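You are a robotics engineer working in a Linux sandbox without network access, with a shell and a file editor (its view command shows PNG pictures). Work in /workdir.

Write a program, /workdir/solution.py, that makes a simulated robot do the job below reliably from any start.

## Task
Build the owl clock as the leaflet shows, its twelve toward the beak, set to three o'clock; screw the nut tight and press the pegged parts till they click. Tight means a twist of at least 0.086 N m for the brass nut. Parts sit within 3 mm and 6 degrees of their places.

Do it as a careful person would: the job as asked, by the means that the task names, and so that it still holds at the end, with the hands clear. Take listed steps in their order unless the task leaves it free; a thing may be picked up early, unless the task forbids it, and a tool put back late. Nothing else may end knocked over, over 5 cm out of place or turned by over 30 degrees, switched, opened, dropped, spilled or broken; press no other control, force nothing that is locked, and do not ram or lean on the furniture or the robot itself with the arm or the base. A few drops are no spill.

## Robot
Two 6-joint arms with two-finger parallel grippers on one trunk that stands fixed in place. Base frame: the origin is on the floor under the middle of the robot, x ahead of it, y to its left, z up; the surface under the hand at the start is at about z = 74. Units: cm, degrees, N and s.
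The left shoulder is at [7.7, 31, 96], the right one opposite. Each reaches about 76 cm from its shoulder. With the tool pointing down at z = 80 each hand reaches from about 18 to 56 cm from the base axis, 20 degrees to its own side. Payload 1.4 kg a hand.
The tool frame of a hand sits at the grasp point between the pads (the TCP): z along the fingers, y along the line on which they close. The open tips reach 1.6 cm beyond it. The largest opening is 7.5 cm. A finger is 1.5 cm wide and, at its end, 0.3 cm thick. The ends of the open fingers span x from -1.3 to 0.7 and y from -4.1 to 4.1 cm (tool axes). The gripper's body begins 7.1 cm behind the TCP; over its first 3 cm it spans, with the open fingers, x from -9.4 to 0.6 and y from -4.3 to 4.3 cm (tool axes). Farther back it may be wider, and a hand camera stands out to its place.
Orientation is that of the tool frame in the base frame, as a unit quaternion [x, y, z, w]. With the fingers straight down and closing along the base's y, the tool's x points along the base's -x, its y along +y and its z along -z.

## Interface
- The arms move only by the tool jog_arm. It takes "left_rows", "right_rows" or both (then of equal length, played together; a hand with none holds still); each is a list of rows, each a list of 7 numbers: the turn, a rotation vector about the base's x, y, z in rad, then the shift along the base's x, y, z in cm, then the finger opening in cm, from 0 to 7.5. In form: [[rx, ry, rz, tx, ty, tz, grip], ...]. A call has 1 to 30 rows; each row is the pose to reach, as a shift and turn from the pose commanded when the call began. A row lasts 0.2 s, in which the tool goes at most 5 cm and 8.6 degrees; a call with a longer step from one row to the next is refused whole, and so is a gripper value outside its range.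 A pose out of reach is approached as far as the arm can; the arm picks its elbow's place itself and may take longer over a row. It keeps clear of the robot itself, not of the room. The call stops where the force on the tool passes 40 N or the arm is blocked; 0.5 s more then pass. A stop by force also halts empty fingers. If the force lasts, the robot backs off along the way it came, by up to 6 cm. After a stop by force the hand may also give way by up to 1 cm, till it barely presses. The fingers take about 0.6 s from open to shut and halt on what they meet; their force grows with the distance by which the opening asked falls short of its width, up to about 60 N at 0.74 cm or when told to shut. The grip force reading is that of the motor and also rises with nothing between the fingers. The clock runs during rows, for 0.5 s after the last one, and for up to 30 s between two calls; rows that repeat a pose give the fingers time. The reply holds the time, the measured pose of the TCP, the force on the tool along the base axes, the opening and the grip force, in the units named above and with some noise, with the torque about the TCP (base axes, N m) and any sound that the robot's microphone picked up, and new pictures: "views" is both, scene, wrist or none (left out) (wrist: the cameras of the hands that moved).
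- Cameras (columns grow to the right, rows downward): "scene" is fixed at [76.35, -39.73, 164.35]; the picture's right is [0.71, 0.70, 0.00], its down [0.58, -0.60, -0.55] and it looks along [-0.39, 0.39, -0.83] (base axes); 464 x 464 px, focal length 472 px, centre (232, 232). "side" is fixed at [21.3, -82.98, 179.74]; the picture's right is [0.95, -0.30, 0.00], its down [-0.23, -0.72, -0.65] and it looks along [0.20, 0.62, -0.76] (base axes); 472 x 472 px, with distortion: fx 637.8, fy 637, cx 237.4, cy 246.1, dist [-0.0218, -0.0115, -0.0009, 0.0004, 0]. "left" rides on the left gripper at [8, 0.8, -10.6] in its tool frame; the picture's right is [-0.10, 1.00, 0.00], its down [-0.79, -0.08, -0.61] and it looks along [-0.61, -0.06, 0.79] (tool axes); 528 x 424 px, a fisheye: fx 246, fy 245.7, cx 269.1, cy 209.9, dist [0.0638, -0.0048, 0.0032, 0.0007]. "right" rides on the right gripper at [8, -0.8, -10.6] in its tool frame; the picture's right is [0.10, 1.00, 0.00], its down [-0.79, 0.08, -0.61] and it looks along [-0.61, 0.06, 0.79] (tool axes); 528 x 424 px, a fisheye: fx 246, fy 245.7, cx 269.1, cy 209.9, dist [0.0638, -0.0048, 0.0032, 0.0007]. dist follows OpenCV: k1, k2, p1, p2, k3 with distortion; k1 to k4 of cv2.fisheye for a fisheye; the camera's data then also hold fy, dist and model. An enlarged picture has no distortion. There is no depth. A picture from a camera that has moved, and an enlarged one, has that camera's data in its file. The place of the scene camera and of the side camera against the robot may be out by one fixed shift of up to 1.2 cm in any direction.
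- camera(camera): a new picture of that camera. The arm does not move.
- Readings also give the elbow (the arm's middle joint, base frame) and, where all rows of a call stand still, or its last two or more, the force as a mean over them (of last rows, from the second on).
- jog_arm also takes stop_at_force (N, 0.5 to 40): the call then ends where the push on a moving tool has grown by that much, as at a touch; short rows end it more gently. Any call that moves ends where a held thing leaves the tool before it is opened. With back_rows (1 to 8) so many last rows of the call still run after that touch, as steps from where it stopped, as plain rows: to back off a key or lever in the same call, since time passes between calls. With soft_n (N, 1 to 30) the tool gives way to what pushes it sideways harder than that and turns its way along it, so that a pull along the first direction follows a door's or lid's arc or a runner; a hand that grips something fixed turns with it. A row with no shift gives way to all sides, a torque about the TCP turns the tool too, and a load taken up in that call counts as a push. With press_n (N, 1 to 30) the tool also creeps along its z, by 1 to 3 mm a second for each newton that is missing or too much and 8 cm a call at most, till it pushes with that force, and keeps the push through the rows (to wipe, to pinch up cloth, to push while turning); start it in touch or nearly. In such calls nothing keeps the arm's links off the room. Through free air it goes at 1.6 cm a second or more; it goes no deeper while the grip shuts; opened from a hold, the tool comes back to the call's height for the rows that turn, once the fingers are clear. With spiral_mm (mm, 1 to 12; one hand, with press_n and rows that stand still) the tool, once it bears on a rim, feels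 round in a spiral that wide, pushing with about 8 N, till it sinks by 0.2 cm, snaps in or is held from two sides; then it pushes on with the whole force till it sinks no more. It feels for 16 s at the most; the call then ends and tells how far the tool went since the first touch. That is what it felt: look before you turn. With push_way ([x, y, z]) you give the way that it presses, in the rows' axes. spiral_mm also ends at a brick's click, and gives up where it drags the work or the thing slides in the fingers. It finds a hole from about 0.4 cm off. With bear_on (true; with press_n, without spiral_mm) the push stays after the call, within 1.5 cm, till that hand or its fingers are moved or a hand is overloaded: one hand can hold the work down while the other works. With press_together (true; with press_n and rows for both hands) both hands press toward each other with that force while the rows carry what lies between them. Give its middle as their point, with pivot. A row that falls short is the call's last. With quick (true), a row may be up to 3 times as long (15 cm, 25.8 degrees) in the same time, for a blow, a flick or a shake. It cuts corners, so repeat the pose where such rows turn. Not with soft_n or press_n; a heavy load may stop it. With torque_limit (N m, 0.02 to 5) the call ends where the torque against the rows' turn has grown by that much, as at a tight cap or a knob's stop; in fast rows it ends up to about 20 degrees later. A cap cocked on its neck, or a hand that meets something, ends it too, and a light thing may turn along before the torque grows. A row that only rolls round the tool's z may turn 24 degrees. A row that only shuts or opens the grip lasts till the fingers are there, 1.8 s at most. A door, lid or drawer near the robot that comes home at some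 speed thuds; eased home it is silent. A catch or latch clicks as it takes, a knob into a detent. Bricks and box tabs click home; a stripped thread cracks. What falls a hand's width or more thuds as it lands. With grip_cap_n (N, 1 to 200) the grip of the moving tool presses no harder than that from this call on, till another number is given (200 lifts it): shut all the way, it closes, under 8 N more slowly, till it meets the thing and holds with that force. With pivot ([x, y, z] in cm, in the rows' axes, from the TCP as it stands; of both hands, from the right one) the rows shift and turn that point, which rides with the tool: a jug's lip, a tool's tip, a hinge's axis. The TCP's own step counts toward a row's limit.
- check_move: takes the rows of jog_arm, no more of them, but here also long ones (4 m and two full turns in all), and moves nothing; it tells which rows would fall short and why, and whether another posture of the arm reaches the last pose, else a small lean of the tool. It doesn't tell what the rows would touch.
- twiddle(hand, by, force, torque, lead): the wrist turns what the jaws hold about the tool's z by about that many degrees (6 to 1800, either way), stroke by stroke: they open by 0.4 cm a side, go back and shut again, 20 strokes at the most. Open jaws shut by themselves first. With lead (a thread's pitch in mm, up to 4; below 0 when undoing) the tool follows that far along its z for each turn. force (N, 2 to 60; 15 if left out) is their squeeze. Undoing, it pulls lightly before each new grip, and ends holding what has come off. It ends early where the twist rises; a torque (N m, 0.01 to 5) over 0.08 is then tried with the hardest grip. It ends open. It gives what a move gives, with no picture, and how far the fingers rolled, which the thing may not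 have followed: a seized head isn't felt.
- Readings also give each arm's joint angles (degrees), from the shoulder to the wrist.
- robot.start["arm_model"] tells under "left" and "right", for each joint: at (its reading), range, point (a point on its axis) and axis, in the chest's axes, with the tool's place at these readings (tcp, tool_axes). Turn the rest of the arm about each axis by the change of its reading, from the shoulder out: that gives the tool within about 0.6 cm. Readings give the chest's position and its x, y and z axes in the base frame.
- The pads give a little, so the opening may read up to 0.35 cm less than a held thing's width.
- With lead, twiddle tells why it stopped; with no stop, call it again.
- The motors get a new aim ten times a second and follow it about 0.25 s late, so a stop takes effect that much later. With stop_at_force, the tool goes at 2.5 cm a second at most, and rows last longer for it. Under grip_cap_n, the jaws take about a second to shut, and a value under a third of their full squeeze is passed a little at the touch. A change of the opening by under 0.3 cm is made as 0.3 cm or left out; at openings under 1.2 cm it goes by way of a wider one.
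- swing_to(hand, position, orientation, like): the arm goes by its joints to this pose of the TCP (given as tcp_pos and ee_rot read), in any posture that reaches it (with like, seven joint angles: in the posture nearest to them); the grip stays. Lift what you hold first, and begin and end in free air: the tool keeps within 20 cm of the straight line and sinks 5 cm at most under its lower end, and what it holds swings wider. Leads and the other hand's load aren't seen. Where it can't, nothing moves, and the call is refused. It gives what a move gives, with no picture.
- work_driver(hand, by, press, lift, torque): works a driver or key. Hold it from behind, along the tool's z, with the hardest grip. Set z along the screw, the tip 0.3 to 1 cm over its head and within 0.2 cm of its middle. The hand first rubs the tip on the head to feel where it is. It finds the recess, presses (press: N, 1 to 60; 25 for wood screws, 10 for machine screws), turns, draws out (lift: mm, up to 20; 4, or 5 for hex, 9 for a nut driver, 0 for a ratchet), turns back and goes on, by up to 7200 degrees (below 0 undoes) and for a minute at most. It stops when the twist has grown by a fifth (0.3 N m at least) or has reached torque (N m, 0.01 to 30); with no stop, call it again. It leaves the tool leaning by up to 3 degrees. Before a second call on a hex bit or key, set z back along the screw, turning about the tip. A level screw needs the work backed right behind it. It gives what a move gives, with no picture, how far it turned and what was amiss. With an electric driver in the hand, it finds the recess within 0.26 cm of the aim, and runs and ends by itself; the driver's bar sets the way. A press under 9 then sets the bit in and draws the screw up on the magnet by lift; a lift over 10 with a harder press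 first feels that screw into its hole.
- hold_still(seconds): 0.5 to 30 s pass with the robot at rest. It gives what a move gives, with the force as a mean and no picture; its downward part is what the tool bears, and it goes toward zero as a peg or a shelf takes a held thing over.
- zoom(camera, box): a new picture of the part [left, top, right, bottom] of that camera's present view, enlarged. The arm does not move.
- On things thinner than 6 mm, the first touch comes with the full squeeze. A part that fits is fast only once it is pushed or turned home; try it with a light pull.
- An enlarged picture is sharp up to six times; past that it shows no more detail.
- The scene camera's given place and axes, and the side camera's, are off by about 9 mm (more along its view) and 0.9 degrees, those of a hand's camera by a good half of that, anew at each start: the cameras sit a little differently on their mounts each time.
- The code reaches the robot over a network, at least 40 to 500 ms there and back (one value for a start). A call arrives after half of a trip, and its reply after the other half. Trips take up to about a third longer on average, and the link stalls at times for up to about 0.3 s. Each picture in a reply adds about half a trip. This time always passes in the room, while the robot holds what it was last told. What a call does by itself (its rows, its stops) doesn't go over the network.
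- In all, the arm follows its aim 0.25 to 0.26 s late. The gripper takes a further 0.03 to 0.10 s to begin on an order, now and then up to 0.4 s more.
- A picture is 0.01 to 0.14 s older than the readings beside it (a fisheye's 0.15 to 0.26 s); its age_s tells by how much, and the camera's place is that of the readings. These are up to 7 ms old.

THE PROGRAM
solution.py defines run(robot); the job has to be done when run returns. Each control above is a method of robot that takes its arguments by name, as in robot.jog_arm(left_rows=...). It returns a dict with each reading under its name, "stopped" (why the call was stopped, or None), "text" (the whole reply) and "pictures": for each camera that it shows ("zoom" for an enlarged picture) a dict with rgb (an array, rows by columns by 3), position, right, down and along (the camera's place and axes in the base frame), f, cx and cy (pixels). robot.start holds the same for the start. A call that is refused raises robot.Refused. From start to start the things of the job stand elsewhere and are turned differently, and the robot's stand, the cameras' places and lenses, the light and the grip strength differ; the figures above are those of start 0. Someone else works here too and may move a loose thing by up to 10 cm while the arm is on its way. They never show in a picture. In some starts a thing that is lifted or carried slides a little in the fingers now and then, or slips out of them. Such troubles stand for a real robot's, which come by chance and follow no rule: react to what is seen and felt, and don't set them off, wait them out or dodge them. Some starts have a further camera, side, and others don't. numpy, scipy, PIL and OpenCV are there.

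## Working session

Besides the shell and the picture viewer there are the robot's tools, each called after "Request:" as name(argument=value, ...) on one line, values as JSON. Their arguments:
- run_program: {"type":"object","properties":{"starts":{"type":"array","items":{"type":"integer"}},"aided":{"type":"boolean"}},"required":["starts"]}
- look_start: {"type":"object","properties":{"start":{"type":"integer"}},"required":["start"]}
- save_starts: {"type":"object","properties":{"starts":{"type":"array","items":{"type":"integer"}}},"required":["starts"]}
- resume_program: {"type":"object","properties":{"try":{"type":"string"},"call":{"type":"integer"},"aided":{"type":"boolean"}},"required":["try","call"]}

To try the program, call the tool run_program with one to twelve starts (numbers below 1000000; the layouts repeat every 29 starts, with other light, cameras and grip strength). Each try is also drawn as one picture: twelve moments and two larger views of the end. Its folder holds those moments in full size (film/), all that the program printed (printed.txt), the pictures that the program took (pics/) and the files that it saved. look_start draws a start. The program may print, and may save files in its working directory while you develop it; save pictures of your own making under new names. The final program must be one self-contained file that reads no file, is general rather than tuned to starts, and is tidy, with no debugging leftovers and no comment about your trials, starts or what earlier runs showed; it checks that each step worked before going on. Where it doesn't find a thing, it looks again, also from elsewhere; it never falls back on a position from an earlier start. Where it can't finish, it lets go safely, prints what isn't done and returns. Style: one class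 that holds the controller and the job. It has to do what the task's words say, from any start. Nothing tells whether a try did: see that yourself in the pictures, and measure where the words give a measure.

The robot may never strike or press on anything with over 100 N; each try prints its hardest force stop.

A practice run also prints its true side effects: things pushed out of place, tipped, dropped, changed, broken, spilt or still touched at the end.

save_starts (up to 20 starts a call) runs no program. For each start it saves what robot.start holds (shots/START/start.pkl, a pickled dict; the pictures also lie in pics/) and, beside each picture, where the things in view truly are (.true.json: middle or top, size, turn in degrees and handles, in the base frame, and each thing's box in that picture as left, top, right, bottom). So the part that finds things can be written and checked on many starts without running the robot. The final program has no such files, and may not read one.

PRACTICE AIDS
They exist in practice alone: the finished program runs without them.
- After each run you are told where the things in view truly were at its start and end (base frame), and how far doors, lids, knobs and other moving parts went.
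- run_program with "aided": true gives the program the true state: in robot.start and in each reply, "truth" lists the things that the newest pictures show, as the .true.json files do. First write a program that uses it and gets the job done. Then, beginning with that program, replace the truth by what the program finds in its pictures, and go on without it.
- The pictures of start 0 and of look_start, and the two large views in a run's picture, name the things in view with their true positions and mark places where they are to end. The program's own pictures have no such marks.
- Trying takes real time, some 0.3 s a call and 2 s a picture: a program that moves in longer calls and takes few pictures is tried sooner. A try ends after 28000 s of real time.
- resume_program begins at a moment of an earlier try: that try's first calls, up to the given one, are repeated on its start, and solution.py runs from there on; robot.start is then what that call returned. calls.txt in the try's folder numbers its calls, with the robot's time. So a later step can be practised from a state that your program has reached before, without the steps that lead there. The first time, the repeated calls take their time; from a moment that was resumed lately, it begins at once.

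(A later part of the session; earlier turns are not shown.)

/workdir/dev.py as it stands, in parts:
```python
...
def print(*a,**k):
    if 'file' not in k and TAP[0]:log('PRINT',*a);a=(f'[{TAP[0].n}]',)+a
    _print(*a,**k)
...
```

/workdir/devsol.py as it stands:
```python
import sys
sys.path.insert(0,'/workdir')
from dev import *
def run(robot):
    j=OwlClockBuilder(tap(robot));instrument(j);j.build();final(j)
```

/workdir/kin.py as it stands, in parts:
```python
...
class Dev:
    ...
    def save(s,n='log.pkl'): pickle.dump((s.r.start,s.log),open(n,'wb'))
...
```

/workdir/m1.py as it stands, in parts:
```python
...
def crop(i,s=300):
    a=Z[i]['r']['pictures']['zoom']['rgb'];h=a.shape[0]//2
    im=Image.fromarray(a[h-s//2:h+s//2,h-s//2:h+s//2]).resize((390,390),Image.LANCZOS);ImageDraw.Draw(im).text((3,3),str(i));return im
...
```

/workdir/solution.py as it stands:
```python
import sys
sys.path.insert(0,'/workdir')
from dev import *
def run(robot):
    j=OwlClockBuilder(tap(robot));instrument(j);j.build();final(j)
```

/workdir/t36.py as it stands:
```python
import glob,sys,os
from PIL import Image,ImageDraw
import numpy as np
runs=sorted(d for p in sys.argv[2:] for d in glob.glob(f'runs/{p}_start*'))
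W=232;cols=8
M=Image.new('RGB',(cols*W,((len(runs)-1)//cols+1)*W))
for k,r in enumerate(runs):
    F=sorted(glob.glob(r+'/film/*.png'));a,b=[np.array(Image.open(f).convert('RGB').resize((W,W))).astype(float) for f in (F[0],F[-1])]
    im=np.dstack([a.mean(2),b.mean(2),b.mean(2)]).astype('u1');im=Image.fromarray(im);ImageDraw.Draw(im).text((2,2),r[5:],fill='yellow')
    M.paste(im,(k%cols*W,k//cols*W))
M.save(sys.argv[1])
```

View /workdir/tmp/m.png

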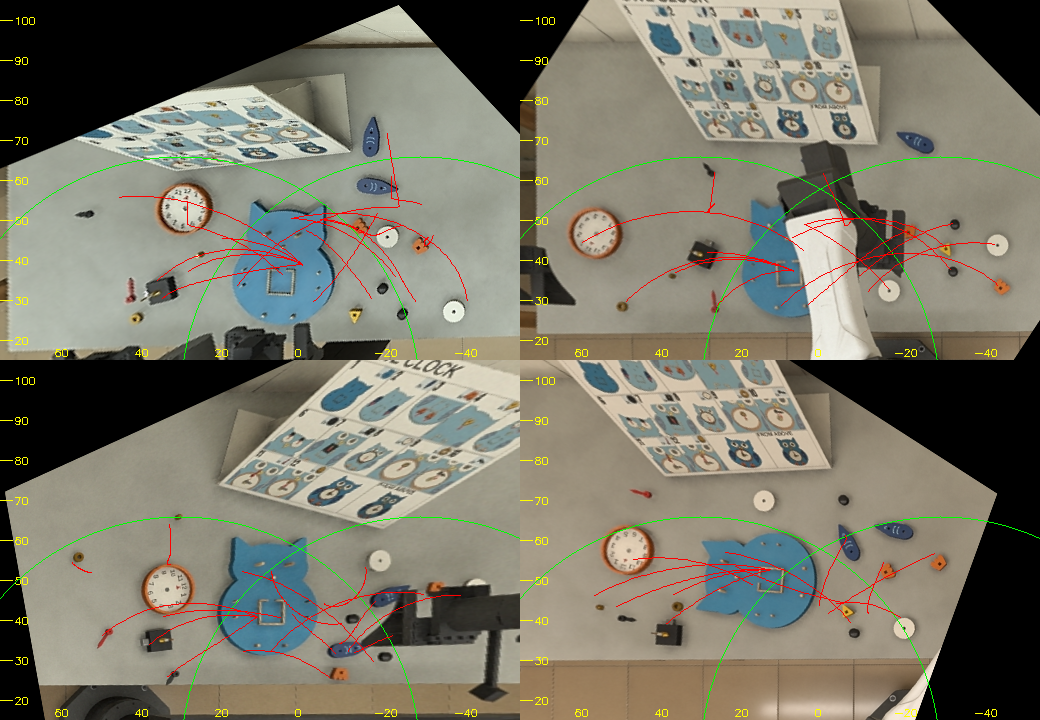

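```bash
cd /workdir && cp devsol.py solution.py
```

```text
(no output)
```

Request:
run_program(starts=[45,16,51,44], aided=true)

```text
start 45: the program ran to its end; ended at 1555 s after 698 calls; force stops 0; side effects: none; picture: runs/051_start45/film.png
truly, at the start (base frame, cm): owl board middle [42.8, -1.0, 75.4], turned -94.0 degrees; clock face middle [56.6, 22.7, 74.7], turned -97.0 degrees; eye disc middle [48.7, -25.6, 74.4], turned 173.0 degrees; eye disc middle [30.1, -41.5, 74.4], turned -44.0 degrees; clock movement middle [37.0, 28.6, 76.6], turned 12.0 degrees; brass nut middle [30.4, 34.4, 74.4], turned -108.0 degrees; hour hand middle [55.6, 46.7, 74.4], turned 94.0 degrees; minute hand middle [37.2, 35.9, 74.4], turned -85.0 degrees; centre cap middle [45.3, 19.3, 74.5], turned 117.0 degrees; owl wing middle [60.8, -23.2, 74.4], turned -9.0 degrees; owl pupil middle [29.6, -28.9, 74.7], turned 143.0 degrees; owl foot middle [46.1, -33.3, 74.5], turned 37.0 degrees; owl wing middle [73.1, -21.9, 74.4], turned 84.0 degrees; owl pupil middle [36.0, -24.2, 74.7], turned -46.0 degrees; owl foot middle [51.2, -18.8, 74.5], turned 35.0 degrees; owl beak middle [29.7, -17.7, 74.6], turned -92.0 degrees
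truly, at the end (base frame, cm): owl board middle [42.9, -1.0, 75.4], turned -94.0 degrees; clock face middle [39.0, -0.7, 77.5], turned -94.0 degrees; eye disc middle [50.7, 2.1, 75.7], turned -146.0 degrees; eye disc middle [50.1, -5.1, 75.7], turned -170.0 degrees; clock movement middle [39.6, -0.8, 77.8], turned -94.0 degrees; brass nut middle [38.9, -0.7, 77.6], turned -80.0 degrees; hour hand middle [38.8, -2.1, 78.5], turned -94.0 degrees; minute hand middle [41.0, -0.9, 79.4], turned -94.0 degrees; centre cap middle [38.9, -0.7, 80.4], turned 35.0 degrees; owl wing middle [38.2, -9.5, 75.7], turned -94.0 degrees; owl pupil middle [50.1, -5.1, 76.8], turned -148.0 degrees; owl foot middle [30.7, 3.3, 75.7], turned -94.0 degrees; owl wing middle [39.5, 8.1, 75.7], turned -94.0 degrees; owl pupil middle [50.7, 2.0, 76.8], turned -3.0 degrees; owl foot middle [30.2, -3.5, 75.7], turned -94.0 degrees; owl beak middle [46.7, -1.3, 75.8], turned -94.0 degrees
[395] Setback: the fingers have missed the movement.
[434] Setback: the face lies a little elsewhere.
[696] The owl clock is built.
[698] END {'wing': [[1.2, 0.0], [1.2, 0.0]], 'foot': [[1.2, 0.0], [1.2, 0.0]], 'beak': [[1.2, 0.0]], 'eye': [[1.2, -52.0], [1.2, -76.0]], 'pupil': [[2.1, -54.0], [2.1, 91.0]], 'movement': [[1.2, 0.0]], 'face': [[2.8, 0.0]], 'nut': [[3.2, 14.0]], 'hour': [[4.1, -90.0]], 'minute': [[5.0, 0.0]], 'cap': [[5.8, 129.0]]}

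start 16: the program ran to its end; ended at 1402 s after 671 calls; force stops 0; side effects: none; picture: runs/051_start16/film.png
truly, at the start (base frame, cm): owl board middle [42.8, -1.0, 75.4], turned -94.0 degrees; clock face middle [56.6, 22.7, 74.7], turned -97.0 degrees; eye disc middle [48.7, -25.6, 74.4], turned 173.0 degrees; eye disc middle [30.1, -41.5, 74.4], turned -44.0 degrees; clock movement middle [37.0, 28.6, 76.6], turned 12.0 degrees; brass nut middle [30.4, 34.4, 74.4], turned -108.0 degrees; hour hand middle [55.6, 46.7, 74.4], turned 94.0 degrees; minute hand middle [37.2, 35.9, 74.4], turned -85.0 degrees; centre cap middle [45.3, 19.3, 74.5], turned 117.0 degrees; owl wing middle [60.8, -23.2, 74.4], turned -9.0 degrees; owl pupil middle [29.6, -28.9, 74.7], turned 143.0 degrees; owl foot middle [46.1, -33.3, 74.5], turned 37.0 degrees; owl wing middle [73.1, -21.9, 74.4], turned 84.0 degrees; owl pupil middle [36.0, -24.2, 74.7], turned -46.0 degrees; owl foot middle [51.2, -18.8, 74.5], turned 35.0 degrees; owl beak middle [29.7, -17.7, 74.6], turned -92.0 degrees
truly, at the end (base frame, cm): owl board middle [42.8, -1.0, 75.4], turned -94.0 degrees; clock face middle [38.9, -0.6, 77.5], turned -95.0 degrees; eye disc middle [50.7, 2.1, 75.7], turned -138.0 degrees; eye disc middle [50.1, -5.1, 75.7], turned -171.0 degrees; clock movement middle [39.6, -0.7, 77.8], turned -94.0 degrees; brass nut middle [38.9, -0.7, 77.6], turned -75.0 degrees; hour hand middle [38.8, -2.0, 78.5], turned -94.0 degrees; minute hand middle [41.0, -0.8, 79.4], turned -95.0 degrees; centre cap middle [38.9, -0.7, 80.4], turned 110.0 degrees; owl wing middle [39.5, 8.1, 75.7], turned -95.0 degrees; owl pupil middle [50.1, -5.1, 76.8], turned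 -149.0 degrees; owl foot middle [30.7, 3.4, 75.7], turned -95.0 degrees; owl wing middle [38.1, -9.4, 75.7], turned -94.0 degrees; owl pupil middle [50.6, 2.1, 76.8], turned -4.0 degrees; owl foot middle [30.2, -3.4, 75.7], turned -94.0 degrees; owl beak middle [46.7, -1.3, 75.8], turned -94.0 degrees
[81] Setback: the wing is not where it was.
[407] Setback: the face lies a little elsewhere.
[669] The owl clock is built.
[671] END {'wing': [[1.2, -1.0], [1.2, 0.0]], 'foot': [[1.2, -1.0], [1.2, 0.0]], 'beak': [[1.2, 0.0]], 'eye': [[1.2, -44.0], [1.2, -77.0]], 'pupil': [[2.1, -55.0], [2.1, 90.0]], 'movement': [[1.2, 0.0]], 'face': [[2.8, -1.0]], 'nut': [[3.2, 19.0]], 'hour': [[4.1, -90.0]], 'minute': [[5.0, -1.0]], 'cap': [[5.8, -156.0]]}

start 51: the program ran to its end; ended at 1755 s after 856 calls; force stops 0; side effects: none; picture: runs/051_start51/film.png
truly, at the start (base frame, cm): owl board middle [38.7, 9.8, 75.4], turned -91.0 degrees; clock face middle [45.7, 34.9, 74.7], turned 149.0 degrees; eye disc middle [49.2, -10.1, 74.4], turned 165.0 degrees; eye disc middle [27.4, -8.9, 74.4], turned 88.0 degrees; clock movement middle [27.5, 58.5, 76.6], turned 94.0 degrees; brass nut middle [21.7, 31.9, 74.4], turned -171.0 degrees; hour hand middle [31.7, 27.5, 74.4], turned -24.0 degrees; minute hand middle [25.2, 38.3, 74.4], turned 54.0 degrees; centre cap middle [51.2, 53.5, 74.5], turned 47.0 degrees; owl wing middle [37.3, -17.6, 74.4], turned -171.0 degrees; owl pupil middle [46.2, -17.6, 74.7], turned -144.0 degrees; owl foot middle [47.0, -27.8, 74.5], turned 72.0 degrees; owl wing middle [41.2, -38.3, 74.4], turned 86.0 degrees; owl pupil middle [27.7, -27.2, 74.7], turned -54.0 degrees; owl foot middle [32.3, -35.6, 74.5], turned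 162.0 degrees; owl beak middle [37.7, -8.6, 74.6], turned -89.0 degrees
truly, at the end (base frame, cm): owl board middle [38.8, 9.7, 75.4], turned -91.0 degrees; clock face middle [34.9, 9.8, 77.5], turned -90.0 degrees; eye disc middle [46.4, 13.2, 75.7], turned 46.0 degrees; eye disc middle [46.3, 6.0, 75.7], turned 86.0 degrees; clock movement middle [35.5, 9.7, 77.8], turned -91.0 degrees; brass nut middle [34.8, 9.8, 77.6], turned 175.0 degrees; hour hand middle [34.8, 8.4, 78.5], turned -91.0 degrees; minute hand middle [36.9, 9.7, 79.4], turned -91.0 degrees; centre cap middle [34.8, 9.8, 80.4], turned -178.0 degrees; owl wing middle [34.6, 1.0, 75.7], turned -91.0 degrees; owl pupil middle [46.4, 13.2, 76.8], turned 96.0 degrees; owl foot middle [26.4, 13.3, 75.7], turned -91.0 degrees; owl wing middle [34.9, 18.6, 75.7], turned -91.0 degrees; owl pupil middle [46.3, 6.0, 76.8], turned -65.0 degrees; owl foot middle [26.3, 6.5, 75.7], turned -91.0 degrees; owl beak middle [42.6, 9.6, 75.8], turned -91.0 degrees
[251] Setback: the beak is not where it was.
[854] The owl clock is built.
[856] END {'wing': [[1.2, 0.0], [1.2, 0.0]], 'foot': [[1.2, 0.0], [1.2, 0.0]], 'beak': [[1.2, 0.0]], 'eye': [[1.2, 137.0], [1.2, 177.0]], 'pupil': [[2.1, -173.0], [2.1, 26.0]], 'movement': [[1.2, 0.0]], 'face': [[2.8, 1.0]], 'nut': [[3.2, -94.0]], 'hour': [[4.1, -90.0]], 'minute': [[5.0, 0.0]], 'cap': [[5.8, -87.0]]}

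start 44: the program ran to its end; ended at 1644 s after 831 calls; force stops 0; side effects: none; picture: runs/051_start44/film.png
truly, at the start (base frame, cm): owl board middle [39.0, 10.0, 75.4], turned -90.0 degrees; clock face middle [50.0, 55.0, 74.7], turned -172.0 degrees; eye disc middle [24.9, -20.5, 74.4], turned 58.0 degrees; eye disc middle [42.8, -26.9, 74.4], turned 51.0 degrees; clock movement middle [25.6, 30.4, 76.6], turned 18.0 degrees; brass nut middle [24.0, 51.8, 74.4], turned -171.0 degrees; hour hand middle [32.4, 51.2, 74.4], turned 97.0 degrees; minute hand middle [45.6, 31.7, 74.4], turned -148.0 degrees; centre cap middle [60.1, 40.8, 74.5], turned -106.0 degrees; owl wing middle [48.6, -13.8, 74.4], turned -131.0 degrees; owl pupil middle [40.4, -5.3, 74.7], turned -14.0 degrees; owl foot middle [30.6, -5.8, 74.5], turned -127.0 degrees; owl wing middle [34.0, -20.8, 74.4], turned 3.0 degrees; owl pupil middle [61.4, -21.0, 74.7], turned -167.0 degrees; owl foot middle [35.9, -35.0, 74.5], turned 144.0 degrees; owl beak middle [24.0, -34.1, 74.6], turned 31.0 degrees
truly, at the end (base frame, cm): owl board middle [38.8, 10.0, 75.4], turned -90.0 degrees; clock face middle [34.9, 10.0, 77.5], turned -90.0 degrees; eye disc middle [46.4, 6.4, 75.7], turned 44.0 degrees; eye disc middle [46.3, 13.6, 75.7], turned -68.0 degrees; brass nut middle [34.9, 10.0, 77.6], turned 166.0 degrees; hour hand middle [34.9, 8.6, 78.5], turned -90.0 degrees; minute hand middle [37.0, 10.0, 79.4], turned -90.0 degrees; centre cap middle [34.9, 10.0, 80.4], turned 164.0 degrees; owl wing middle [34.7, 18.8, 75.7], turned -90.0 degrees; owl pupil middle [46.4, 6.4, 76.8], turned -150.0 degrees; owl foot middle [26.4, 6.5, 75.7], turned -90.0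 degrees; owl wing middle [34.8, 1.2, 75.7], turned -90.0 degrees; owl pupil middle [46.4, 13.6, 76.8], turned 45.0 degrees; owl foot middle [26.4, 13.3, 75.7], turned -90.0 degrees; owl beak middle [42.7, 10.0, 75.8], turned -90.0 degrees
[829] The owl clock is built.
[831] END {'wing': [[1.2, 0.0], [1.2, 0.0]], 'foot': [[1.2, 0.0], [1.2, 0.0]], 'beak': [[1.2, 0.0]], 'eye': [[1.2, 134.0], [1.2, 22.0]], 'pupil': [[2.1, -60.0], [2.1, 135.0]], 'movement': [[1.2, 0.0]], 'face': [[2.8, 0.0]], 'nut': [[3.2, -104.0]], 'hour': [[4.1, -90.0]], 'minute': [[5.0, 0.0]], 'cap': [[5.8, -106.0]]}
```

```bash
cd /workdir && python t36.py tmp/m.png 051 && python - <<'EOF'
from PIL import Image
im=Image.open('/workdir/tmp/m.png').crop((0,0,232*4,232)).resize((232*6,348));im.save('/workdir/tmp/m.png')
EOF
grep -n "Setback" -B6 runs/051_start16/log.txt | cut -c1-220 | head -60; grep -n "Setback" -B6 runs/051_start45/log.txt | cut -c1-220 | head -60
```

```text
17-[74] blob [55.88 22.85] 139.8 False face 0.96 True [74.] [ 55.73  23.11  74.05   0.04  -0.03 -71.9 ]
18-[76]   surprise board 534.98 0.56 88 [-1.94 -0.72  0.27  0.28 -0.26 -4.79]
19-[76] SURVEY board:0.9/0 pupil:0.9/0 beak:0.9/0 pupil:1.0/0 eye:0.9/0 foot:0.9/0 eye:0.9/0 foot:1.0/-0 wing:0.9/0 wing:0.7/-0 nut:0.9/0 minute:0.8/0 movement:0.9/-0 cap:0.9/0 hour:0.9/-0 face:0.9/-20
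20-[76] CHECKPOINT survey
21-[76] working cost 3.51
22-[76] plan wing right 39.0 5.33 [ 60.1  -22.01  -9.33] [ 54. -26.   0.]
23:[81] PRINT Setback: the wing is not where it was.
--
151-[400] push 17 [-0.6  2.  19.4] 77.68
152-[405] seat movement 0.82 [-0.01 -0.05  0.1  -0.19  0.05  0.1 ] 0.02 [([-0.08, 0.04, 1.2, 0.0], 0)]
153-[405] DONE 9 movement [([-0.08, 0.04, 1.2, 0.0], 0)]
154-[405] CHECKPOINT step9
155-[405] plan face left 8.0 0.09 [ 55.8   23.14 -77.15] False
156-[407]   surprise face 84.11 0.97 315 [ -0.22  -0.1   -0.17   0.11   0.21 -20.21]
157:[407] PRINT Setback: the face lies a little elsewhere.
137-[384] DONE 8 pupil [([3.58, 11.52, 2.1, -55.0], 0), ([-3.64, 11.51, 2.1, 91.0], 0)]
138-[384] CHECKPOINT step8
139-[384] plan movement left 8.0 0.09 [36.56 28.07 12.22] False
140-[388] tab [13.34  0.51  0.5   0.52]
141-[392] gripping at [ 0.08  0.01 -0.08  0.15  0.03  0.18]
142-[394] gap 5.12 5.1 -0.66
143:[395] PRINT Setback: the fingers have missed the movement.
--
155-[427] push 17 [ 2.3 -0.7 19.2] 77.57
156-[432] seat movement 0.86 [-0.    0.    0.05 -0.03 -0.03  0.05] 0.03 [([0.02, 0.04, 1.2, 0.0], 0)]
157-[432] DONE 9 movement [([0.02, 0.04, 1.2, 0.0], 0)]
158-[432] CHECKPOINT step9
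159-[432] plan face left 8.0 0.09 [  56.05   22.69 -116.28] False
160-[434]   surprise face 76.66 0.97 309 [-0.09 -0.26 -0.06  0.14  0.15 18.71]
161:[434] PRINT Setback: the face lies a little elsewhere.
```

View /workdir/tmp/m.png

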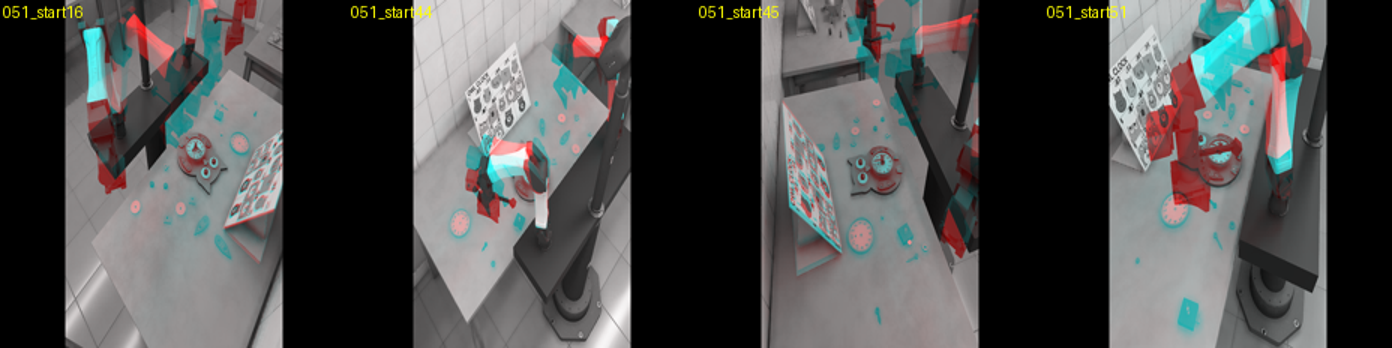

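```bash
cd /workdir && ls runs/051_start16/film runs/051_start16 | head -40; python - <<'EOF'
import glob
from PIL import Image,ImageDraw
import numpy as np
rows=[]
for r,bx in (('runs/051_start16',None),('runs/051_start45',None)):
    F=sorted(glob.glob(r+'/film/*.png'));print(F,Image.open(F[0]).size)
    a=np.array(Image.open(F[0]).convert('RGB')).astype(float)
    row=[]
    for f in (F[1],F[2],F[3],F[-1]):
        b=np.array(Image.open(f).convert('RGB')).astype(float)
        row.append(np.dstack([a.mean(2),b.mean(2),b.mean(2)]).astype('u1'))
    rows.append(np.hstack(row))
w=min(r.shape[1] for r in rows)
Image.fromarray(np.vstack([r[:,:w] for r in rows])).save('tmp/m.png')
EOF
sed -n 18,45p runs/051_start16/log.txt | cut -c1-200; sed -n 16,45p runs/051_start45/log.txt | cut -c1-200
```

```text
runs/051_start16:
calls.txt
film
film.png
fits
log.txt
notes.txt
pics
printed.txt
solution.py
step0.pkl
step1.pkl
step10.pkl
step11.pkl
step12.pkl
step13.pkl
step14.pkl
step2.pkl
step3.pkl
step4.pkl
step5.pkl
step6.pkl
step7.pkl
step8.pkl
step9.pkl
survey.pkl

runs/051_start16/film:
00_0s.png
01_49s.png
02_103s.png
03_154s.png
04_237s.png
05_328s.png
06_504s.png
07_700s.png
08_875s.png
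09_1025s.png
10_1266s.png
11_1402s.png
['runs/051_start16/film/00_0s.png', 'runs/051_start16/film/01_49s.png', 'runs/051_start16/film/02_103s.png', 'runs/051_start16/film/03_154s.png', 'runs/051_start16/film/04_237s.png', 'runs/051_start16/film/05_328s.png', 'runs/051_start16/film/06_504s.png', 'runs/051_start16/film/07_700s.png', 'runs/051_start16/film/08_875s.png', 'runs/051_start16/film/09_1025s.png', 'runs/051_start16/film/10_1266s.png', 'runs/051_start16/film/11_1402s.png'] (640, 400)
['runs/051_start45/film/00_0s.png', 'runs/051_start45/film/01_46s.png', 'runs/051_start45/film/02_88s.png', 'runs/051_start45/film/03_150s.png', 'runs/051_start45/film/04_244s.png', 'runs/051_start45/film/05_394s.png', 'runs/051_start45/film/06_545s.png', 'runs/051_start45/film/07_748s.png', 'runs/051_start45/film/08_927s.png', 'runs/051_start45/film/09_1149s.png', 'runs/051_start45/film/10_1345s.png', 'runs/051_start45/film/11_1555s.png'] (640, 400)
[76]   surprise board 534.98 0.56 88 [-1.94 -0.72  0.27  0.28 -0.26 -4.79]
[76] SURVEY board:0.9/0 pupil:0.9/0 beak:0.9/0 pupil:1.0/0 eye:0.9/0 foot:0.9/0 eye:0.9/0 foot:1.0/-0 wing:0.9/0 wing:0.7/-0 nut:0.9/0 minute:0.8/0 movement:0.9/-0 cap:0.9/0 hour:0.9/-0 face:0.9/-20
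[76] CHECKPOINT survey
[76] working cost 3.51
[76] plan wing right 39.0 5.33 [ 60.1  -22.01  -9.33] [ 54. -26.   0.]
[81] PRINT Setback: the wing is not where it was.
[84] blob [ 64.53 -17.47] 31.3 True wing 1.0 True [74.] [ 64.49 -17.22  74.03   0.02  -0.02  -8.38]
[84] plan wing right 45.0 6.1 [ 71.68 -21.53  84.39] [ 54. -28. 180.]
[90] gripping at [ 0.07 -0.2   0.01  0.08  0.15  0.2 ]
[92] gap 3.43 3.53 -0.06
[94] lifted [ 0.01 -0.01  0.08 -0.07  0.08  0.56] [ 0.01 -0.03  0.07 -0.26  0.09  0.53] [(0.19, 28)]
[102] plan wing right 8.0 0.09 [ 54.16 -28.18 179.94] False
[110] gripping at [ 0.05 -0.06  0.12 -0.05  0.14 -0.  ]
[112] gap 3.47 3.53 0.09
[114] lifted [-0.   -0.11  0.14  0.28  0.03 -0.56] [-0.   -0.1   0.13  0.29  0.01 -0.58] [(0.91, 122)]
[124] dip wing 0 3 [-0.08  0.02] 0 0.63
[126] push 5 [0.6 1.3 7.9] 76.9
[127] push 9 [ 2.2  0.8 12.5] 76.84
[128]     jog_arm None | heard: snap
[128] push 13 [-0.1  0.7 17.5] 76.66
[133] seat wing 0.51 [ 0.01 -0.03  0.06 -0.1  -0.11  0.13] 0.06 [([8.81, 0.65, 1.2, 0.0], 0)]
[133] DONE 0 wing [([8.81, 0.65, 1.2, 0.0], 0)]
[133] CHECKPOINT step0
[133] plan wing left -36.0 inf [ 64.54 -17.17  -8.34] False
[141] dragged right 0.85 [ 64.54 -17.13  74.     0.     0.    -8.27] [ 55.55 -20.03  73.84   0.76  -0.99  -7.61] [ 7.4  2.6 -0.1]
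[144] plan wing right 8.0 0.67 [ 55.62 -19.86  -0.31] False
[150] gripping at [ 0.    0.02  0.1   0.17  0.02 -0.17]
[152] gap 3.45 3.53 0.01
[73] blob [44.65 19.31] 2.0 False cap 1.0 True [74.] [44.93 19.08 73.71 -0.02 -0.08  0.  ]
[74] blob [54.71 46.28] 5.2 False hour 1.0 True [74.] [55.53 45.43 73.86  0.1   0.27  3.94]
[75] blob [56.18 22.57] 140.7 False face 0.97 True [74.] [  55.98   22.69   74.09    0.24   -0.09 -121.37]
[77] SURVEY board:0.7/0 pupil:0.8/0 beak:0.8/0 pupil:0.8/0 eye:0.8/0 foot:0.8/0 eye:0.8/0 foot:0.8/0 wing:0.7/1 wing:0.6/-0 nut:0.5/0 minute:0.5/1 movement:0.6/-0 cap:0.6/0 hour:0.3/-0 face:0.5/19
[77] CHECKPOINT survey
[77] working cost 3.51
[77] plan wing right 39.0 5.55 [ 60.2  -22.39  -9.6 ] [ 54. -28. -20.]
[87] gripping at [ 0.11  0.08 -0.05 -0.17  0.16  0.07]
[89] gap 3.42 3.53 -0.61
[91] lifted [-0.    0.71  0.09  0.1  -0.12  0.29] [-0.    0.74  0.09  0.48 -0.04  0.3 ] [(0.13, 19)]
[98] plan wing right 8.0 0.09 [ 54.06 -27.91 -20.2 ] False
[104] gripping at [-0.08  0.    0.06 -0.21 -0.59 -0.18]
[106] gap 3.46 3.53 0.11
[108] lifted [-0.   -0.13  0.07 -0.52 -0.23 -0.1 ] [-0.   -0.12  0.05 -0.36 -0.21 -0.18] [(0.31, 43)]
[116] dip wing 0 1 [0.03 0.02] 0 0.63
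[118] push 5 [1.8 1.2 7.5] 76.93
[119] push 9 [-1.4 -0.8 12.5] 76.84
[120]     jog_arm None | heard: snap
[120] push 13 [ 0.5  1.7 17.4] 76.7
[125] seat wing 0.5 [ 0.01 -0.04  0.04 -0.07 -0.14 -0.02] 0.07 [([8.81, 0.65, 1.2, 0.0], 0)]
[128] seat wing 0.54 [-0.   -0.02  0.   -0.17 -0.17  0.1 ] 0.07 [([8.81, 0.65, 1.2, 0.0], 0)]
[128] DONE 0 wing [([8.81, 0.65, 1.2, 0.0], 0)]
[128] CHECKPOINT step0
[128] plan wing right 45.0 6.4 [ 71.62 -21.89  84.27] [ 54. -28. 180.]
[132]   surprise wing 51.12 0.99 158 [-0.37 -0.01  0.05 -0.2   0.22 -0.35]
[135] gripping at [ 0.03  0.03 -0.09 -0.09  0.   -0.09]
[137] gap 3.46 3.53 -0.07
[139] lifted [ 0.   -0.12 -0.02 -0.05 -0.03  0.12] [ 0.   -0.14 -0.02 -0.14  0.07  0.11] [(0.21, 33)]
[147] plan wing right 8.0 0.62 [  54.09  -27.91 -179.86] False
[154] gripping at [ 0.07 -0.16  0.15  0.08  0.33  0.14]
```

View /workdir/tmp/m.png

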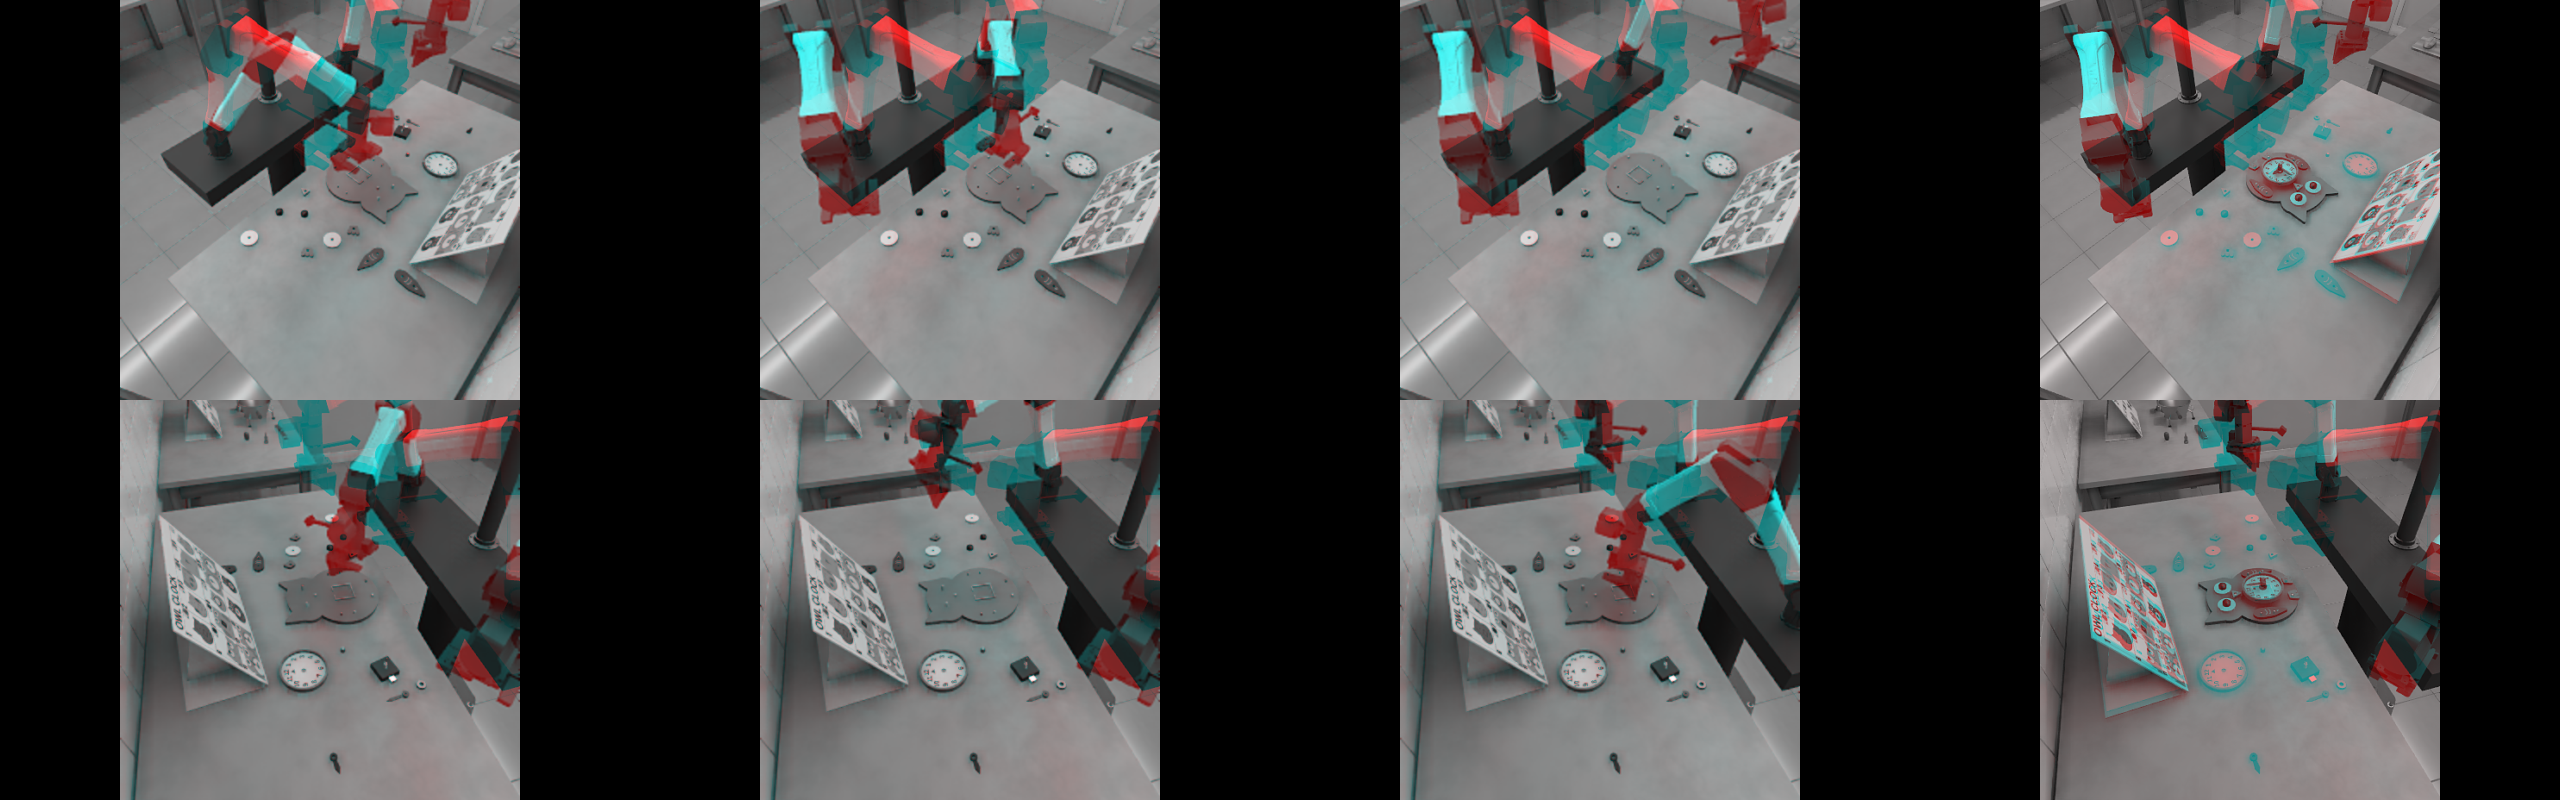

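```bash
cd /workdir && python - <<'EOF'
import glob
from PIL import Image,ImageDraw
import numpy as np
rows=[]
for r,bx in (('runs/051_start16',(330,130,520,320)),('runs/051_start45',(130,100,330,300))):
    F=sorted(glob.glob(r+'/film/*.png'))
    a=np.array(Image.open(F[0]).convert('RGB').crop(bx).resize((400,400))).astype(float)
    row=[]
    for f in F[3:7]:
        b=np.array(Image.open(f).convert('RGB').crop(bx).resize((400,400))).astype(float)
        im=Image.fromarray(np.dstack([a.mean(2),b.mean(2),b.mean(2)]).astype('u1'));ImageDraw.Draw(im).text((2,2),f[5:],fill='yellow');row.append(np.array(im))
    rows.append(np.hstack(row))
Image.fromarray(np.vstack(rows)).save('tmp/m.png')
EOF
sed -n 76,104p runs/051_start16/calls.txt | cut -c1-150; ls runs/051_start16/pics | sed -n 1,200p | tr '\n' ' ' | cut -c1-3000
```

```text
76 154.6 s camera
77 160.7 s jog_arm
78 161.7 s swing_to
79 168.5 s jog_arm
80 170.7 s jog_arm
81 170.9 s zoom
82 175.6 s jog_arm
83 175.8 s camera
84 176.9 s zoom
85 185.2 s jog_arm
86 185.4 s zoom
87 188.9 s jog_arm
88 189.1 s zoom
89 192.7 s jog_arm
90 194.9 s jog_arm
91 196.6 s jog_arm
92 196.9 s zoom
93 198.8 s jog_arm
94 199.1 s zoom
95 206.5 s jog_arm
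96 208.2 s jog_arm
97 208.5 s zoom
98 212.6 s jog_arm
99 214.8 s jog_arm
100 215.9 s jog_arm
101 217.9 s jog_arm
102 218.1 s zoom
103 225.3 s jog_arm
104 227.5 s jog_arm
000_left.json 000_left.png 000_right.json 000_right.png 000_scene.json 000_scene.png 000_side.json 000_side.png 007_right.json 007_right.png 010_zoom.json 010_zoom.png 012_zoom.json 012_zoom.png 014_right.json 014_right.png 017_right.json 017_right.png 019_right.json 019_right.png 022_right.json 022_right.png 024_right.json 024_right.png 027_right.json 027_right.png 031_right.json 031_right.png 034_right.json 034_right.png 036_right.json 036_right.png 037_zoom.json 037_zoom.png 039_zoom.json 039_zoom.png 040_zoom.json 040_zoom.png 041_zoom.json 041_zoom.png 042_zoom.json 042_zoom.png 043_zoom.json 043_zoom.png 045_zoom.json 045_zoom.png 046_zoom.json 046_zoom.png 049_right.json 049_right.png 050_zoom.json 050_zoom.png 057_left.json 057_left.png 059_zoom.json 059_zoom.png 061_zoom.json 061_zoom.png 064_left.json 064_left.png 066_left.json 066_left.png 069_left.json 069_left.png 072_left.json 072_left.png 074_left.json 074_left.png 077_left.json 077_left.png 081_left.json 081_left.png 084_left.json 084_left.png 086_left.json 086_left.png 087_zoom.json 087_zoom.png 088_zoom.json 088_zoom.png 090_zoom.json 090_zoom.png 091_zoom.json 091_zoom.png 092_zoom.json 092_zoom.png 093_zoom.json 093_zoom.png 096_left.json 096_left.png 102_zoom.json 102_zoom.png 104_right.json 104_right.png 105_zoom.json 105_zoom.png 108_zoom.json 108_zoom.png 110_zoom.json 110_zoom.png 115_zoom.json 115_zoom.png 117_zoom.json 117_zoom.png 121_zoom.json 121_zoom.png 126_zoom.json 126_zoom.png 130_zoom.json 130_zoom.png 132_zoom.json 132_zoom.png 138_zoom.json 138_zoom.png 140_zoom.json 140_zoom.png 142_right.json 142_right.png 144_zoom.json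 144_zoom.png 146_right.json 146_right.png 147_zoom.json 147_zoom.png 161_right.json 161_right.png 162_zoom.json 162_zoom.png 164_zoom.json 164_zoom.png 167_zoom.json 167_zoom.png 175_zoom.json 175_zoom.png 177_zoom.json 177_zoom.png 179_zoom.json 179_zoom.png 183_zoom.json 183_zoom.png 186_zoom.json 186_zoom.png 188_right.json 188_right.png 189_zoom.json 189_zoom.png 191_right.json 191_right.png 192_zoom.json 192_zoom.png 202_right.json 202_right.png 203_zoom.json 203_zoom.png 206_zoom.json 206_zoom.png 208_zoom.json 208_zoom.png 211_zoom.json 211_zoom.png 213_zoom.json 213_zoom.png 215_right.json 215_right.png 216_zoom.json 216_zoom.png 219_right.json 219_right.png 220_zoom.json 220_zoom.png 230_right.json 230_right.png 232_zoom.json 232_zoom.png 234_zoom.json 234_zoom.png 236_zoom.json 236_zoom.png 240_zoom.json 240_zoom.png 243_zoom.json 243_zoom.png 245_zoom.json 245_zoom.png 250_zoom.json 250_zoom.png 254_zoom.json 254_zoom.png 256_zoom.json 256_zoom.png 260_zoom.json 260_zoom.png 262_zoom.json 262_zoom.png 266_right.json 266_right.png 267_zoom.json 267_zoom.png 269_right.json 269_right.png 
```

View /workdir/tmp/m.png

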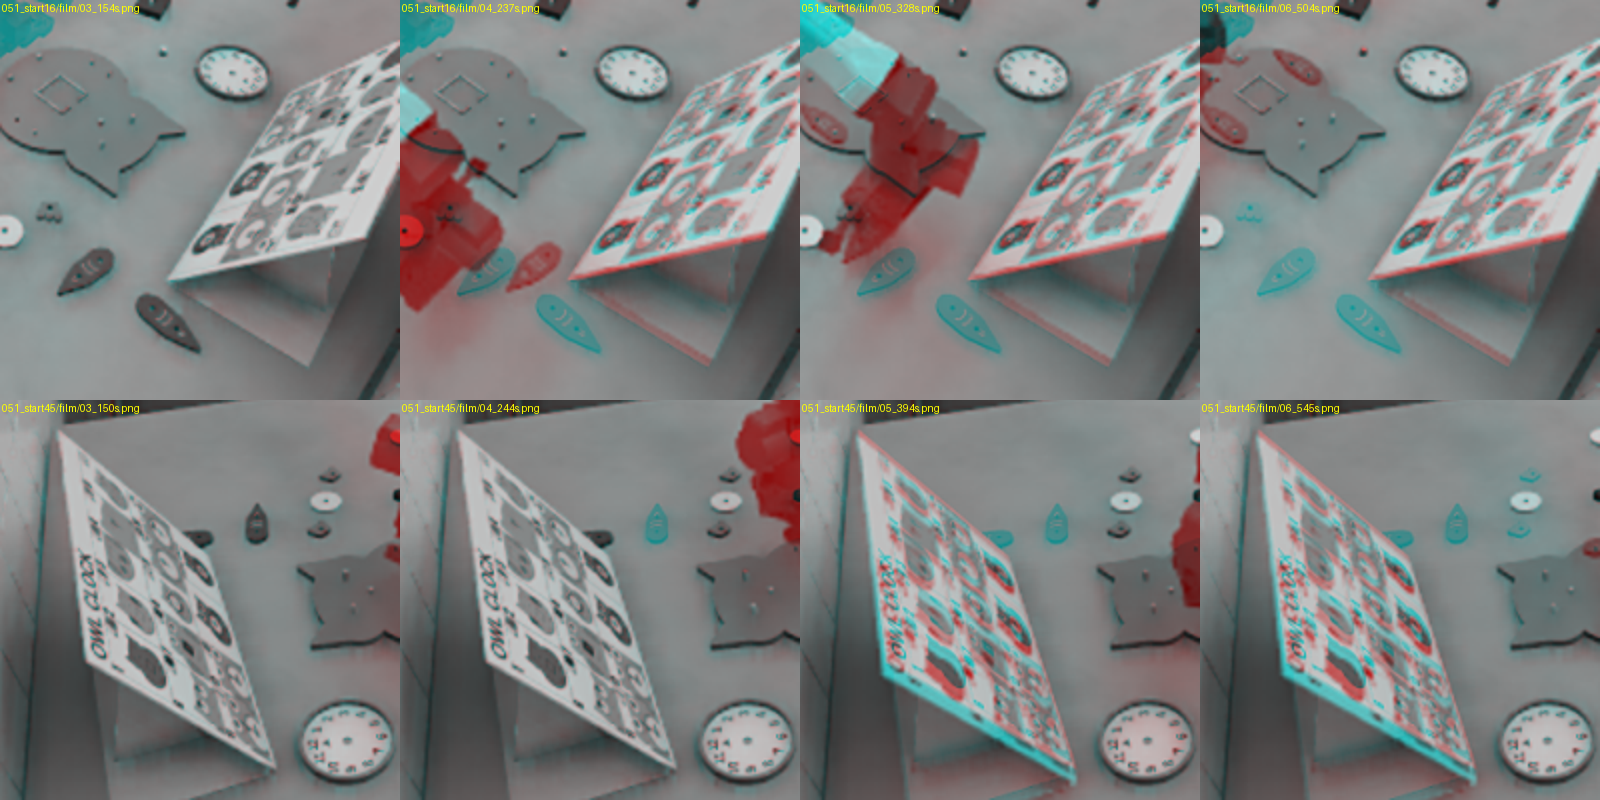

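```bash
cd /workdir && python build.py && cp final.py solution.py && cp final.py tmp/final052.py && rm -rf tmp/src052 && cp -r src tmp/src052 && grep -n -i -E "trial|earlier run|run0|layout|debug|open\(|truth|log\(|import " solution.py
```

```text
unused globals []
lines 2391 long []
7:import contextlib
8:import itertools
9:import re
10:from types import SimpleNamespace as Record
12:import cv2
13:import numpy as np
14:from scipy.spatial import ConvexHull
15:from scipy.spatial.transform import Rotation
319:    navy=lambda r, g, b: -np.log(r + g + 40) * 1.5,
320:    dark=lambda r, g, b: -np.log(np.maximum(np.maximum(r, g), b) + 20),
321:    light=lambda r, g, b: np.log(np.maximum(np.maximum(r, g), b) + 20),
322:    any=lambda r, g, b: np.log(r + g + b + 60),
323:    shade=lambda r, g, b: -np.log(r + g + b + 60),
324:    white=lambda r, g, b: np.log(np.minimum(np.minimum(r, g), b) + 20) * 2)
```

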